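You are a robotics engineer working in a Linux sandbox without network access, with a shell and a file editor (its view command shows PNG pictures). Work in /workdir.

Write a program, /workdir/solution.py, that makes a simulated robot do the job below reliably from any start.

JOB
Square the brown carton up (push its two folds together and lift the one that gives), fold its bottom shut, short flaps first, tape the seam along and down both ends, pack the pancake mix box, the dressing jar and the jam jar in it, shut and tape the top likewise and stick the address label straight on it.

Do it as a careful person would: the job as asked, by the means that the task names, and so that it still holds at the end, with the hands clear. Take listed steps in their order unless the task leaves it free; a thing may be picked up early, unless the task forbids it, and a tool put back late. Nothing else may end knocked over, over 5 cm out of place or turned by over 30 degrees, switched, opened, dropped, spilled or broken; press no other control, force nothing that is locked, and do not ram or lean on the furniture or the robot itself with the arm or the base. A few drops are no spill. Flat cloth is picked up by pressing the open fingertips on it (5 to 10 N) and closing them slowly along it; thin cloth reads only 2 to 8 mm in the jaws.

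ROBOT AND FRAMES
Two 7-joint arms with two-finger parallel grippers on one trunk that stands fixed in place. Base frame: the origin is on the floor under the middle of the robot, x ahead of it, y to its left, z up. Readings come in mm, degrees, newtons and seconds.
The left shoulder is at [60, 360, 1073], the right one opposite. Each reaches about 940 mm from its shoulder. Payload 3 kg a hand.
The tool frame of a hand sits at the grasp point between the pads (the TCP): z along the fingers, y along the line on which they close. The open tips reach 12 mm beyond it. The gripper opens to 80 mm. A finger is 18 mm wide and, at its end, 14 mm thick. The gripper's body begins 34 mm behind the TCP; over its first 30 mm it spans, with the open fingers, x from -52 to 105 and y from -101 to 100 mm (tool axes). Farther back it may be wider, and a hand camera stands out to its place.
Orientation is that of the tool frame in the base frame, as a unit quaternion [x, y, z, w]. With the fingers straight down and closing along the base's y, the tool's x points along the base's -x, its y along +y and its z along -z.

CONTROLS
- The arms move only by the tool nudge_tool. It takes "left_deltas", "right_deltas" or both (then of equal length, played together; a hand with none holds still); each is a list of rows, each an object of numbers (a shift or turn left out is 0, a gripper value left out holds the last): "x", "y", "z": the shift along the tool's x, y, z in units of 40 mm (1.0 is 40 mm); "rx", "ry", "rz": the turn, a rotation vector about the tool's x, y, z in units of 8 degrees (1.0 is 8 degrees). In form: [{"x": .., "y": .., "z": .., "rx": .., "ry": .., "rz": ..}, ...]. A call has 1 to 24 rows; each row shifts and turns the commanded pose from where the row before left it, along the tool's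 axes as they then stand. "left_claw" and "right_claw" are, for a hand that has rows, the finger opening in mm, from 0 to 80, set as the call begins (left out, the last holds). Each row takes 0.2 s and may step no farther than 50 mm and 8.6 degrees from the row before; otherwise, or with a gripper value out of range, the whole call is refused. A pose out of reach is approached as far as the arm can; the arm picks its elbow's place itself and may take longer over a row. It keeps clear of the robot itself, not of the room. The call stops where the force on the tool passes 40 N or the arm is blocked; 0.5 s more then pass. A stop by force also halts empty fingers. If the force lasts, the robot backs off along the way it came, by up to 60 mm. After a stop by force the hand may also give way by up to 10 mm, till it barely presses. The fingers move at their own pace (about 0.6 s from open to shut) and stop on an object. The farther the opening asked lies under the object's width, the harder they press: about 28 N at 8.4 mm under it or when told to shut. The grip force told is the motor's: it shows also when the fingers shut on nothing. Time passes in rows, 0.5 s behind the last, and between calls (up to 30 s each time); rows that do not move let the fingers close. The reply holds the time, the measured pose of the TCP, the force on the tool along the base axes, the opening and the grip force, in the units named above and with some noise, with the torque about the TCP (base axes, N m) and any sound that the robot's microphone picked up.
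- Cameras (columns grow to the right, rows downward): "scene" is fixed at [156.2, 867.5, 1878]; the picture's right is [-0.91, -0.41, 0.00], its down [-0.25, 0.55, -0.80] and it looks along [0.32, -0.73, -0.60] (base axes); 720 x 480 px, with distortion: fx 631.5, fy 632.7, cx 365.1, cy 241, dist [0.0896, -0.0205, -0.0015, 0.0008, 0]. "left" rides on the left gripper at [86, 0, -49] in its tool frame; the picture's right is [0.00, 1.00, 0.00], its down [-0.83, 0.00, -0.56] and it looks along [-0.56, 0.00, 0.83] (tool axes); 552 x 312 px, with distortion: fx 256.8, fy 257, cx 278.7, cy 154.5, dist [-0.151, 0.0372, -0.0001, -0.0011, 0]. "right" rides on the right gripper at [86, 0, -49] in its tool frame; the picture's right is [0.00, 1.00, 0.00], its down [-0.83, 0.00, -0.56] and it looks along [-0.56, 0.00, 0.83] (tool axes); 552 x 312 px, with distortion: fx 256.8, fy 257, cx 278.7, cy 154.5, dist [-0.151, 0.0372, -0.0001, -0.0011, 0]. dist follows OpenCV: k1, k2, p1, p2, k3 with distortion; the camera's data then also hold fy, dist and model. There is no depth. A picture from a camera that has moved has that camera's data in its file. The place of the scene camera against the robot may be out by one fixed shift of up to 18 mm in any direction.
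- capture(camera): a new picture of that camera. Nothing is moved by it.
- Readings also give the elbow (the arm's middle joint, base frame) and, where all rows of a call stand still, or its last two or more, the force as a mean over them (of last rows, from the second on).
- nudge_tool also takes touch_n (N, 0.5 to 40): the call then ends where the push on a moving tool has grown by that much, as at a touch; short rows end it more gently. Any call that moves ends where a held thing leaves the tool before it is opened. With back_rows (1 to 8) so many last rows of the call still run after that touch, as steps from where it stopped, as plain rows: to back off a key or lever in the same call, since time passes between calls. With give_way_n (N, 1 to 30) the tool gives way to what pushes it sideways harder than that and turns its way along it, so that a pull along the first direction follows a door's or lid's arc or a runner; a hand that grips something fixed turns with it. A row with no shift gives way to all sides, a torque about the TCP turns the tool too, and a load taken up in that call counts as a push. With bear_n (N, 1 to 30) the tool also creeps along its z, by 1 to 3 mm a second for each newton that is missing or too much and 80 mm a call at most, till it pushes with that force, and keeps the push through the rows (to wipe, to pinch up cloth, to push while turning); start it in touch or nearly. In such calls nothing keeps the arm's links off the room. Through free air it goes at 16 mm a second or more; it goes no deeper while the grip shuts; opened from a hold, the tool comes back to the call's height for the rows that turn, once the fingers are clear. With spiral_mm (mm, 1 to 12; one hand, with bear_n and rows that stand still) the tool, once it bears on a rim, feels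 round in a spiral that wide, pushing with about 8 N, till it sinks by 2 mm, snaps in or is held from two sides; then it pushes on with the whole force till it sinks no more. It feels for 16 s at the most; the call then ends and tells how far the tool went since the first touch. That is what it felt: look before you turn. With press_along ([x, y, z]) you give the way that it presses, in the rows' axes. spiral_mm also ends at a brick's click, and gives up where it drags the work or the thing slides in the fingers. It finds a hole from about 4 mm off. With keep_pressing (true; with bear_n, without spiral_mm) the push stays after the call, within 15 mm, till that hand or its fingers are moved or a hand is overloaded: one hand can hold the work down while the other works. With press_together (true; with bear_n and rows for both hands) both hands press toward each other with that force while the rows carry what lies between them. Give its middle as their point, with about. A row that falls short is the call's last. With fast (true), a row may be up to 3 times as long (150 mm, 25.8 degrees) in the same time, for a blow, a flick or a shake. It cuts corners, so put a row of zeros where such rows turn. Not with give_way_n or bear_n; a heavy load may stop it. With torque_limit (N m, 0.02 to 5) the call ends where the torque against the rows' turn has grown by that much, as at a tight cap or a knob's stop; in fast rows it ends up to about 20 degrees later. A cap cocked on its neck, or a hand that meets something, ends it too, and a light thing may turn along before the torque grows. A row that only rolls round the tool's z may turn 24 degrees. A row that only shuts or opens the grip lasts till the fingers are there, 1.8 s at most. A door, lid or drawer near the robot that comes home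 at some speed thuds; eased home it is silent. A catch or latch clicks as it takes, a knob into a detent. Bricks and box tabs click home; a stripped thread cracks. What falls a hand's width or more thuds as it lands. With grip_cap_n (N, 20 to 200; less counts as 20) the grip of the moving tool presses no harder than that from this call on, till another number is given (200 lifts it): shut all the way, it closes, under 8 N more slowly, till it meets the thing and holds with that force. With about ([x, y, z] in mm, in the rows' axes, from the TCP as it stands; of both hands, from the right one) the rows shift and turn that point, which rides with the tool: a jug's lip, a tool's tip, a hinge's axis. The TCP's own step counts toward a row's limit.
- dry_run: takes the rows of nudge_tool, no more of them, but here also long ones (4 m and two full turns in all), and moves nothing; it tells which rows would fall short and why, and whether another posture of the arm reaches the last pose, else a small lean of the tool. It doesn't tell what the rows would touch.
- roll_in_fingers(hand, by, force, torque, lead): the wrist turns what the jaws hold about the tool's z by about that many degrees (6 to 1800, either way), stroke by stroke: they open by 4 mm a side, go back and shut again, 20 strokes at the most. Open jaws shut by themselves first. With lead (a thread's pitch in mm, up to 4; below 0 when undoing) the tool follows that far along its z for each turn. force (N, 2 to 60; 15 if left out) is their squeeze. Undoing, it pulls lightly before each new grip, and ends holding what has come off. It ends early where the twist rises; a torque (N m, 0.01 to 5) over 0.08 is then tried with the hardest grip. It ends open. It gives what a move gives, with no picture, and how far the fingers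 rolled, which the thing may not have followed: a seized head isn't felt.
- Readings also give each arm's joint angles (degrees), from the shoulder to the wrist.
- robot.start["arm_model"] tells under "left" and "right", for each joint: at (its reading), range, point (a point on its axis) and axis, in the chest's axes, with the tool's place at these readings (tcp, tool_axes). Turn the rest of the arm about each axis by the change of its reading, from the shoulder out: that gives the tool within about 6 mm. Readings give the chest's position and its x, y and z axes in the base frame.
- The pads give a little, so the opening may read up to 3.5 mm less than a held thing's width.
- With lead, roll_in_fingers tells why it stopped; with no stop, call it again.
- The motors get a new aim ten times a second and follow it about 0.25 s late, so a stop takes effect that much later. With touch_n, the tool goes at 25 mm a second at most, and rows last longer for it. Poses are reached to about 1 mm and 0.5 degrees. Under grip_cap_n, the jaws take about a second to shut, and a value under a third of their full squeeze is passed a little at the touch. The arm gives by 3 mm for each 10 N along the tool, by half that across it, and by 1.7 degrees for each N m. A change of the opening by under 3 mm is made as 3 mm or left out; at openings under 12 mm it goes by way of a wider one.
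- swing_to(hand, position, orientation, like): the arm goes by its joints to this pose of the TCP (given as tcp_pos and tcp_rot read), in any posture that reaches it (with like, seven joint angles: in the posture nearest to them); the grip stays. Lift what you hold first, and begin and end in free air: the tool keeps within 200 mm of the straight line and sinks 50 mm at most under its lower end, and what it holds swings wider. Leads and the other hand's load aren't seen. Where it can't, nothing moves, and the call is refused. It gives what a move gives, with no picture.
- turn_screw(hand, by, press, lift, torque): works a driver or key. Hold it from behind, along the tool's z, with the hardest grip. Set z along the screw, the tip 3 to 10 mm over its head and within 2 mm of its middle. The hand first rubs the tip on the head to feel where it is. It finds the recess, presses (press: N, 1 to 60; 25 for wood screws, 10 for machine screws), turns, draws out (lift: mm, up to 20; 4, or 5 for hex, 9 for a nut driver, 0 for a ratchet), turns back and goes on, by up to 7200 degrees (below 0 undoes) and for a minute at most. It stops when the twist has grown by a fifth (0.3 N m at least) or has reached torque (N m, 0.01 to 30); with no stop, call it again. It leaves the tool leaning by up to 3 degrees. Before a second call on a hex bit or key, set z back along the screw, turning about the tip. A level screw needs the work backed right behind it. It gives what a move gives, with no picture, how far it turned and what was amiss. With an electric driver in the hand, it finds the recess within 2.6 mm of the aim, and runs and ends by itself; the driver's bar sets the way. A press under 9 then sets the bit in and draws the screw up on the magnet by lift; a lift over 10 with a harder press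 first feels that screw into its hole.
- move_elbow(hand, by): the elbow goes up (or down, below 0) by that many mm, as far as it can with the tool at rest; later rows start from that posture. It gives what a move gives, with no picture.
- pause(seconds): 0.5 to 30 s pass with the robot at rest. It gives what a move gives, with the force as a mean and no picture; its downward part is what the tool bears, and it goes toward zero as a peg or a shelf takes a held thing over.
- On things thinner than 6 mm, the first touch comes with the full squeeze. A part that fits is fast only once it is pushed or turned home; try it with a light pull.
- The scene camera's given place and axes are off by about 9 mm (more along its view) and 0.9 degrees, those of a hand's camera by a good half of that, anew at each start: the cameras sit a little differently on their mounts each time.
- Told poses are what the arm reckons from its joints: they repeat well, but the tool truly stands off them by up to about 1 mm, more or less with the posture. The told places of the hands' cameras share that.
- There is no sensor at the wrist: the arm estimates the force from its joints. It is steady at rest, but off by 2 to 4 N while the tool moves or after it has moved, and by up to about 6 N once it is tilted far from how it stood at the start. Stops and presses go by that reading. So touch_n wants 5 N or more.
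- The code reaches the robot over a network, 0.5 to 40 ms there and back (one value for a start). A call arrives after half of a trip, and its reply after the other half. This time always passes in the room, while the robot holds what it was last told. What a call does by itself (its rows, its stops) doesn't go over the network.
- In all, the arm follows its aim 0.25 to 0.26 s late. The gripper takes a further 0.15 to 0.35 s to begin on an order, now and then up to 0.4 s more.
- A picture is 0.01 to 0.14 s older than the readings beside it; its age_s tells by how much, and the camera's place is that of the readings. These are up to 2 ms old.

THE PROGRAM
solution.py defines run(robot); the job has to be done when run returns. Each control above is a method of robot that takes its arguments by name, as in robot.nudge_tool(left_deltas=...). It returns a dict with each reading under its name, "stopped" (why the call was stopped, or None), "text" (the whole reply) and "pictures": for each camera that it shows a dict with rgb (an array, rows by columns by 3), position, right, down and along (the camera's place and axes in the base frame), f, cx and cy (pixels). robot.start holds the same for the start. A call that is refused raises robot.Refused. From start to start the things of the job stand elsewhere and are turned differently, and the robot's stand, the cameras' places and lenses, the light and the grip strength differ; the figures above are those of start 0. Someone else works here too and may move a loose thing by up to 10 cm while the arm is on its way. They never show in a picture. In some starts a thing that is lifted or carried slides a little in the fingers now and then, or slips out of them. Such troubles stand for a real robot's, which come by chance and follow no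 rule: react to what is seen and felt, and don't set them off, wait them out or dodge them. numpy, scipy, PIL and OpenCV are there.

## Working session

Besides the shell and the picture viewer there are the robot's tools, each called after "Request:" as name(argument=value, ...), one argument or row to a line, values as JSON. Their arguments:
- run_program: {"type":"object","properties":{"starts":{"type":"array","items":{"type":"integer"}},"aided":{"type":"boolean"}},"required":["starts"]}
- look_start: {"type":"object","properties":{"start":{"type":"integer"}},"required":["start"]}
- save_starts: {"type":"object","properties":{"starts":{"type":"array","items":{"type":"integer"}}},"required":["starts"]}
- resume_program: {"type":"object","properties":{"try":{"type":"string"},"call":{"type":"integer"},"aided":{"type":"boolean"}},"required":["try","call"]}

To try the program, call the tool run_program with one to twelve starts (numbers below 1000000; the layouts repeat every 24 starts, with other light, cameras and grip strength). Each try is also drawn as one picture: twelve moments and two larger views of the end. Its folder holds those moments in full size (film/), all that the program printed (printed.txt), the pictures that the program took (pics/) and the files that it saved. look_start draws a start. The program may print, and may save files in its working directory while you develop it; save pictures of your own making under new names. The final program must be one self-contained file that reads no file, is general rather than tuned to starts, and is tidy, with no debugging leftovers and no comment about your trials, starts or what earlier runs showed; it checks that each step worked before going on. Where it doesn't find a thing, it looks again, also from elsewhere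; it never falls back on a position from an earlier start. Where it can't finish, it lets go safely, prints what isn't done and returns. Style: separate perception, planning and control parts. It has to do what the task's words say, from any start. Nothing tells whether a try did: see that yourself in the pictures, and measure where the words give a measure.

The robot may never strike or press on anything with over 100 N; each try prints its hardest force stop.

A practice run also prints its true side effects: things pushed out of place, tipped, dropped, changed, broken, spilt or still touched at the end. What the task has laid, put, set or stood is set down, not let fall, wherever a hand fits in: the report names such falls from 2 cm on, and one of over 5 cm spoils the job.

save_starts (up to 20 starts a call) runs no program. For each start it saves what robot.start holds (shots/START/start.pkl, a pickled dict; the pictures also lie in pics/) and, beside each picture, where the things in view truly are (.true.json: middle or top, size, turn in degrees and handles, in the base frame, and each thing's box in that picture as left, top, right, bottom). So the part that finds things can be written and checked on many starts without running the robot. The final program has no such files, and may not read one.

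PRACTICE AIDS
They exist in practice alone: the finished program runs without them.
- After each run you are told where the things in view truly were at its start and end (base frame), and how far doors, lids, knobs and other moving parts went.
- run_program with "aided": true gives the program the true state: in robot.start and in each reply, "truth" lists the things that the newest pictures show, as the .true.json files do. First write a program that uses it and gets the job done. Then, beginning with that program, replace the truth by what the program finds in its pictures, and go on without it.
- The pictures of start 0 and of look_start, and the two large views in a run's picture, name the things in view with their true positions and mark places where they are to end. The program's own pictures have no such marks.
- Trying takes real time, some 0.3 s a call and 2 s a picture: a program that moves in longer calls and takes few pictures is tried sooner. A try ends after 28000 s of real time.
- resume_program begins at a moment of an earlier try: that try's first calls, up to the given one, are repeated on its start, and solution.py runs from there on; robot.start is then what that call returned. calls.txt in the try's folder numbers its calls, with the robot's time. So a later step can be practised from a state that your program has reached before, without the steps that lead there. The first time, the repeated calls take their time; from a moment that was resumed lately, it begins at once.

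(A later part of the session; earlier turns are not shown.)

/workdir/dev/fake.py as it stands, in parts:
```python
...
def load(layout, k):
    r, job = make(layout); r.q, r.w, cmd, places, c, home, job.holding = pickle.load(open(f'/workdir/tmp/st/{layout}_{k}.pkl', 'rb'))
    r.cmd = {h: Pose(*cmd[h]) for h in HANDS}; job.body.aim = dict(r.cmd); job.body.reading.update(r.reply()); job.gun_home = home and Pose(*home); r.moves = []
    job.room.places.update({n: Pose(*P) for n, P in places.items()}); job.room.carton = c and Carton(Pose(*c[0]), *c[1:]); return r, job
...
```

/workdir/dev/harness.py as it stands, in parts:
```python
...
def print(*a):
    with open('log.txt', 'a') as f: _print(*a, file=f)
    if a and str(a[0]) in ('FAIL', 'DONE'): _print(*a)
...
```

View /workdir/runs/078_start10/film.png

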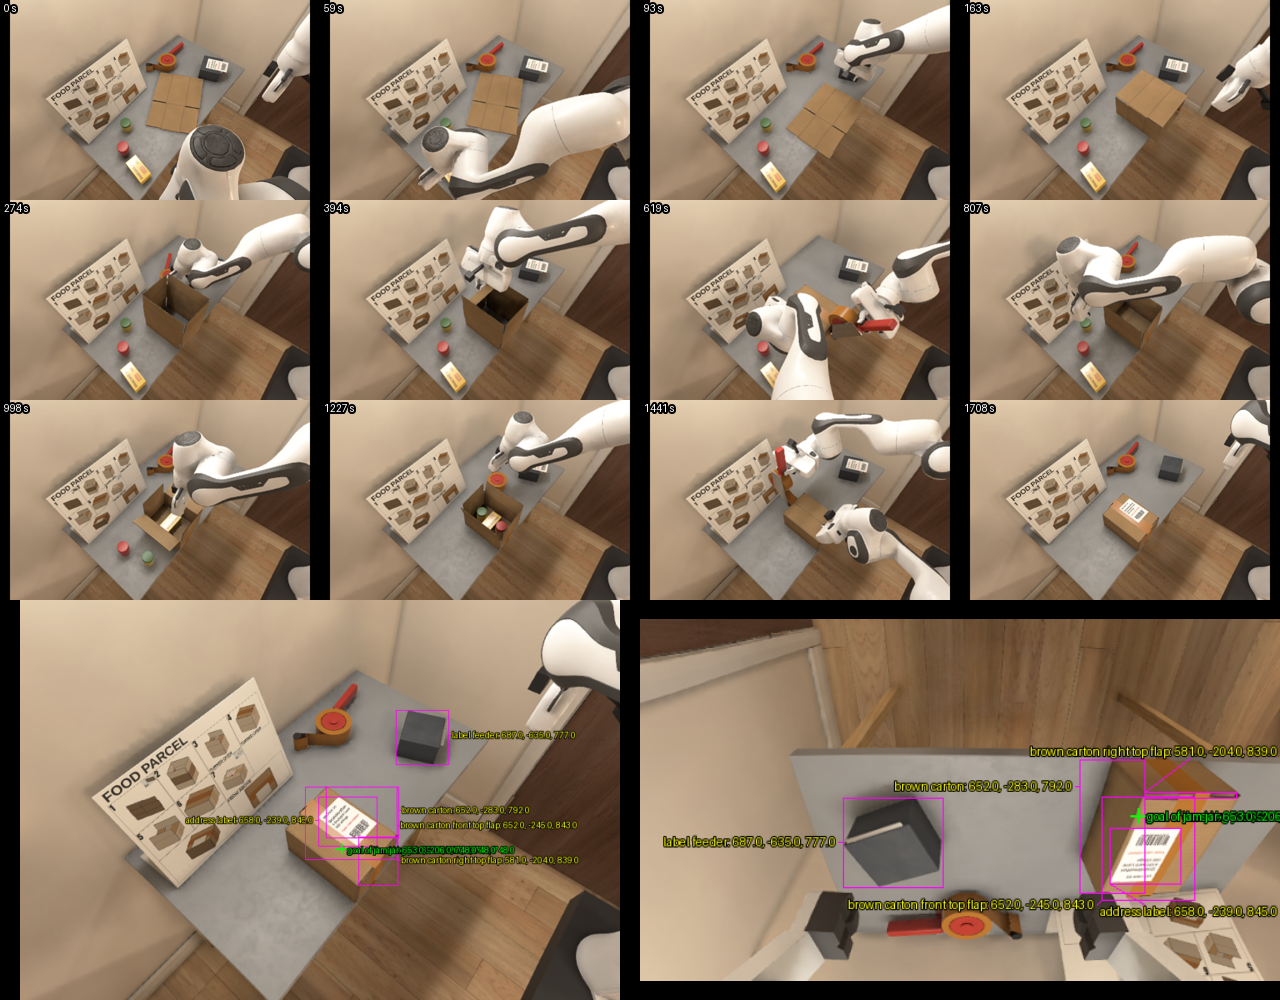

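```bash
cd /workdir && cat tmp/vw.py; python3 tmp/vw.py 2 1.7 runs/078_start10/look{033,034,088,099}.pkl:1 runs/078_start10/look{086,084}.pkl 2>&1 | tail -3; sed -n '/^   3[0-9] /p' runs/078_start10/log.txt | cut -c1-120
```

```text
"""vw.py cols scale file[:i] ... -> tmp/m.png"""
import pickle,glob,cv2,sys,numpy as np
cols,scale=int(sys.argv[1]),float(sys.argv[2]); ims=[]
for a in sys.argv[3:]:
    f,*i=a.split(':')
    vs=pickle.load(open(f,'rb'))['views']
    ims+=[cv2.resize(cv2.imdecode(v['png'],1)[:,:,::-1],None,fx=scale,fy=scale,interpolation=cv2.INTER_AREA) for v in ([vs[int(i[0])]] if i else vs)]
ims+=[ims[0]*0]*(-len(ims)%cols)
cv2.imwrite('/workdir/tmp/m.png',np.vstack([np.hstack(ims[i:i+cols]) for i in range(0,len(ims),cols)]))
    ims+=[cv2.resize(cv2.imdecode(v['png'],1)[:,:,::-1],None,fx=scale,fy=scale,interpolation=cv2.INTER_AREA) for v in ([vs[int(i[0])]] if i else vs)]
                                                                                                                        ~~^^^^^^^^^^^
IndexError: list index out of range
   30 t562 far [ 1.9 -0.3 23.5] [ 2.7 -1.9 -0.3] 21.9 rips 3 snaps 0 (array([-42.1,  17.9,   2.5]), 91)
   31 t590 top [-2.7  3.1 22.4] [-0.4 -1.2  1.8] 21.9 rips 14 snaps 0 (array([-42.7,  17.4,   3.1]), 90)
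   32 t609 near [ 4.2  1.6 20.2] [-6.2 -1.2 -0.7] 21.9 rips 16 snaps 0 (array([-42.1,  17.4,   2.1]), 90)
   33 t658 MISS  cart 99/200 [ 641.2 -202.8] -0.4 [90 90 90 90] 87.2 err[-1.   1.  -0.4] true 90 90 90 90 skew 87.8  
   34 t662   cart 203/391 [ 643.6 -203.1] 0.9 [90 90 90 90] 87.2 err[ 1.4  0.3 -0.4] true 90 90 90 90 skew 87.8  
   35 t669 r   tape 51/86 [ 806.1 -456.5] 125 err(1.1 0.5 -0.2)  
   36 t674 r   tape 49/86 [ 805.6 -457.2] 125 err(0.6 -0.2 -0.2)  
   37 t681 r   tape 79/86 [ 805.5 -456.5] 124 err(0.5 0.5 -0.5)  
   38 t706 r   tape 86/86 [ 933.9 -541.3] 100 err(1.9 -0.3 -0.2) BY 17 
   39 t713 MISS  cart 103/200 [ 643.6 -203.1] 0.9 [90 90 90 90] 87.2 err[ 1.4  0.3 -0.4] true 90 90 90 90 skew 87.8  
```

```bash
cd /workdir && python3 tmp/vw.py 2 1.7 runs/078_start10/look{034,088}.pkl runs/078_start10/look099.pkl 2>&1 | tail -3
```

```text
(no output)
```

View /workdir/tmp/m.png

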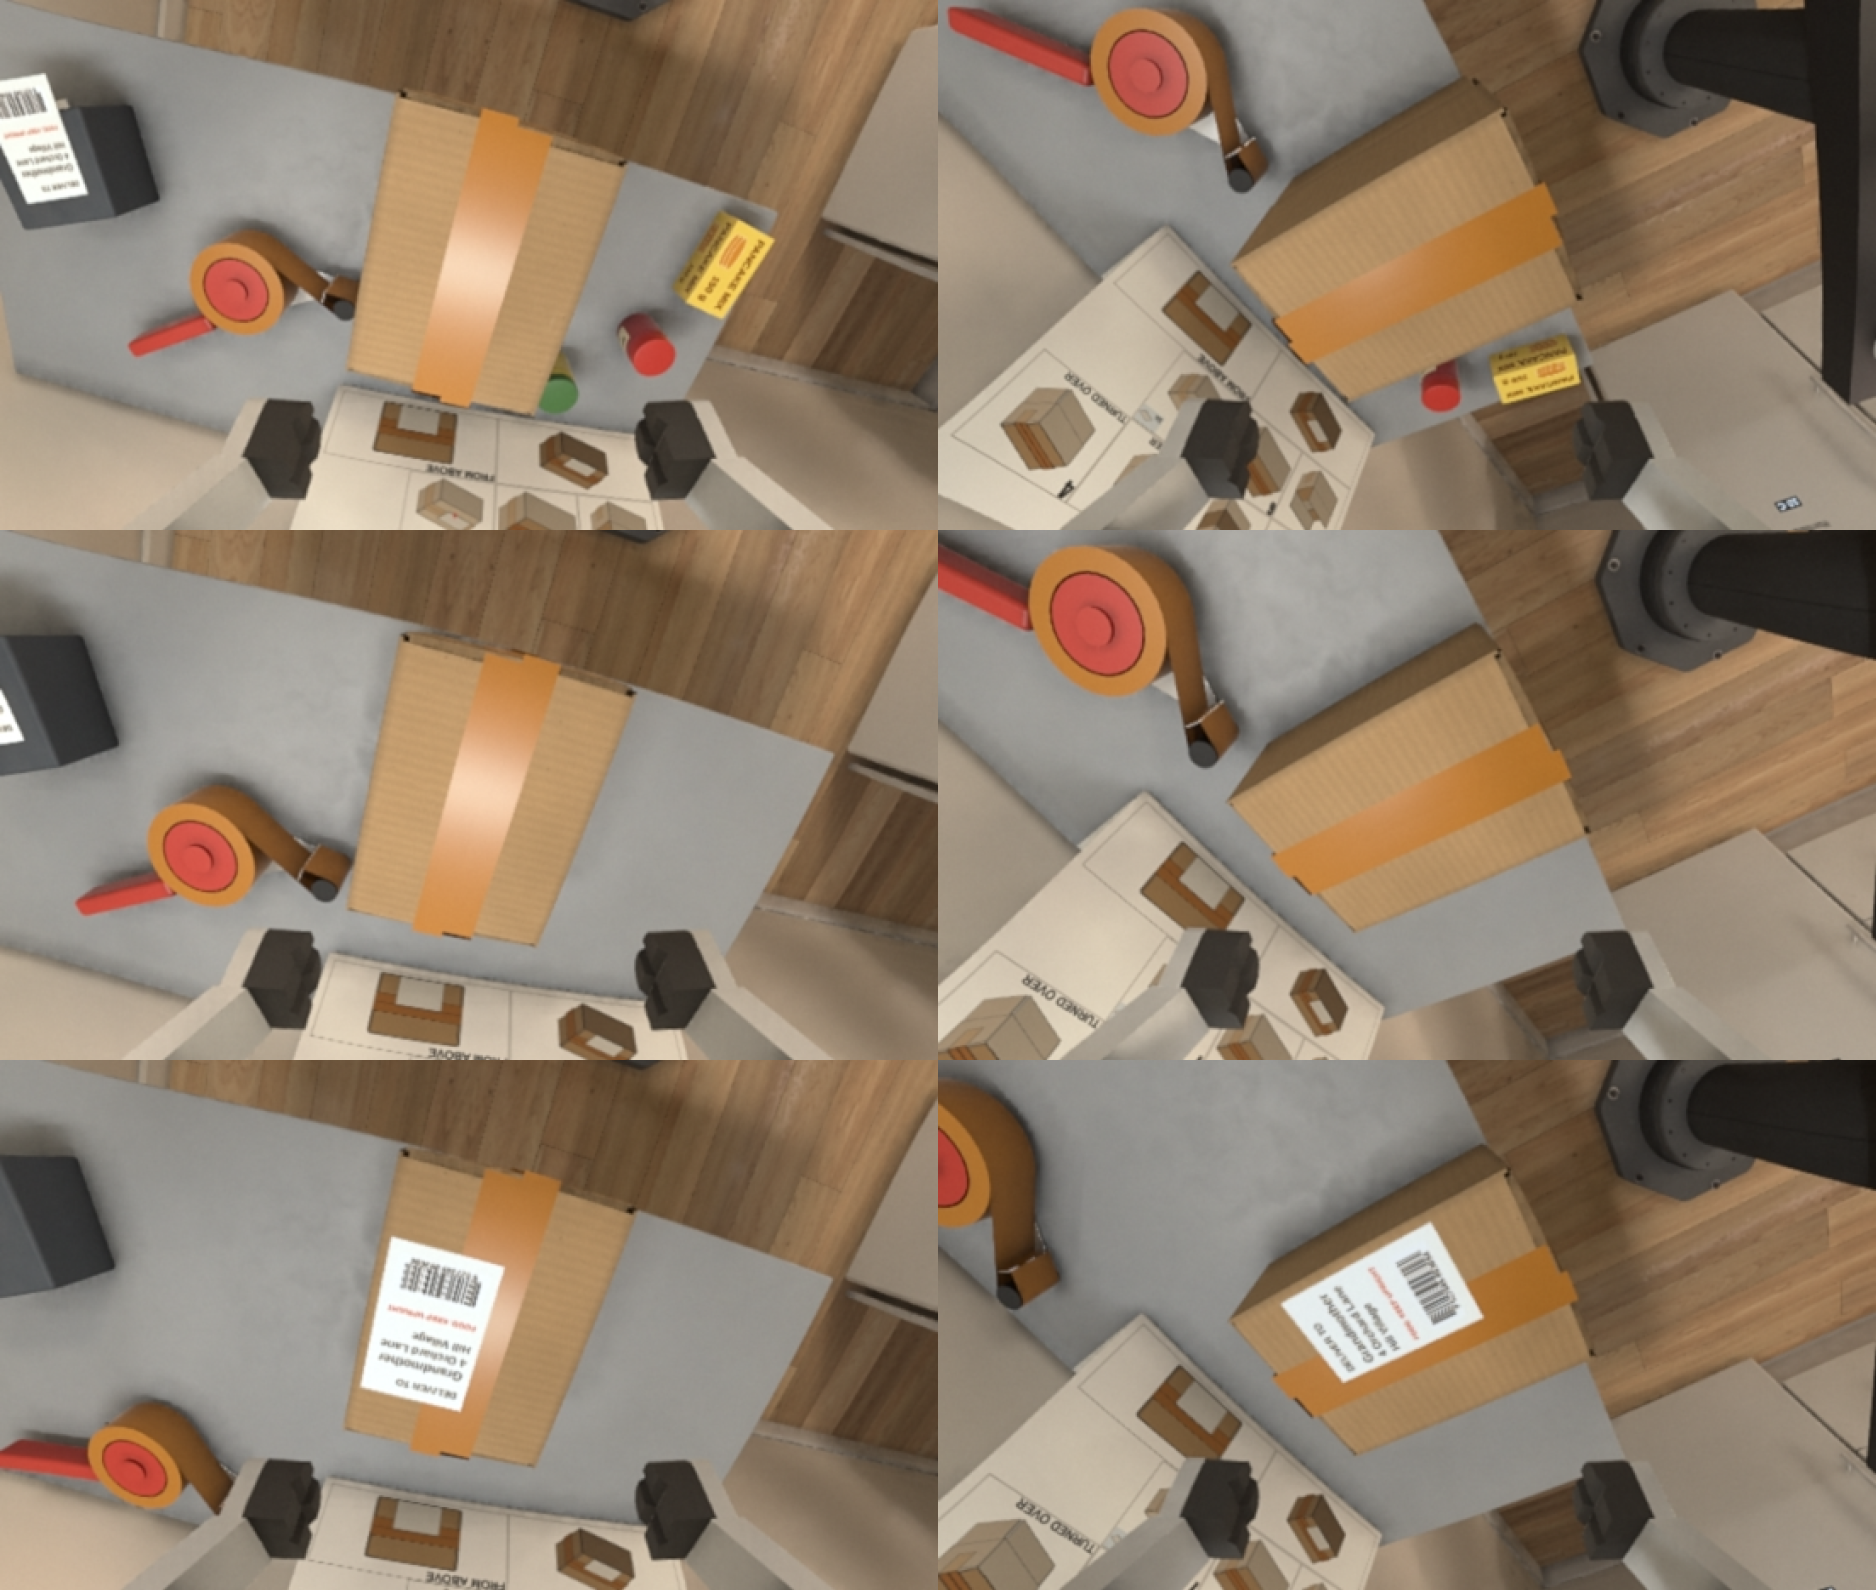

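```bash
cd /workdir && python3 tmp/vw.py 3 1.1 runs/081_start13/look001.pkl runs/081_start6/look003.pkl:{0,1,2,3,4,5}; python3 - <<'E'
import pickle,glob,json
for s in (4,6,13):
    T={}
    for f in glob.glob(f'/workdir/runs/081_start{s}/look*.pkl'): T.update(pickle.load(open(f,'rb'))['truth'])
    for f in glob.glob(f'/workdir/shots/{s}/pics/*true.json'):
        d=json.load(open(f))
        for t in d if isinstance(d,list) else d['things']: T.setdefault(t['name'],t)
    print(s,{k:(t.get('centre'),t.get('yaw')) for k,t in T.items() if 'carton' not in k})
E
```

```text
4 {'pancake mix box': ([408.0, -7.0, 761.0], -57.0), 'dressing jar': ([501.0, -95.0, 772.0], -74.0), 'jam jar': ([581.0, 86.0, 772.0], 9.0), 'address label': ([922.0, -452.0, 815.0], -58.0), 'label feeder': ([944.0, -438.0, 777.0], -58.0), 'red tape gun': ([1071.0, -285.0, 769.0], 132.0)}
6 {'pancake mix box': ([486.0, -88.0, 761.0], -27.0), 'dressing jar': ([479.0, 50.0, 772.0], -35.0), 'jam jar': ([585.0, 0.0, 772.0], -43.0), 'address label': ([910.0, -423.0, 815.0], -27.0), 'leaflet': ([776.0, 71.0, 885.0], -44.0), 'label feeder': ([922.0, -400.0, 777.0], -27.0), 'red tape gun': ([1030.0, -237.0, 769.0], 131.0)}
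13 {'pancake mix box': ([486.0, -70.0, 761.0], 90.0), 'dressing jar': ([587.0, -11.0, 772.0], -2.0), 'jam jar': ([498.0, 86.0, 772.0], 21.0), 'address label': ([899.0, -417.0, 815.0], -55.0), 'leaflet': ([744.0, 78.0, 885.0], -38.0), 'label feeder': ([921.0, -402.0, 777.0], -55.0), 'red tape gun': ([1045.0, -241.0, 769.0], 123.0)}
```

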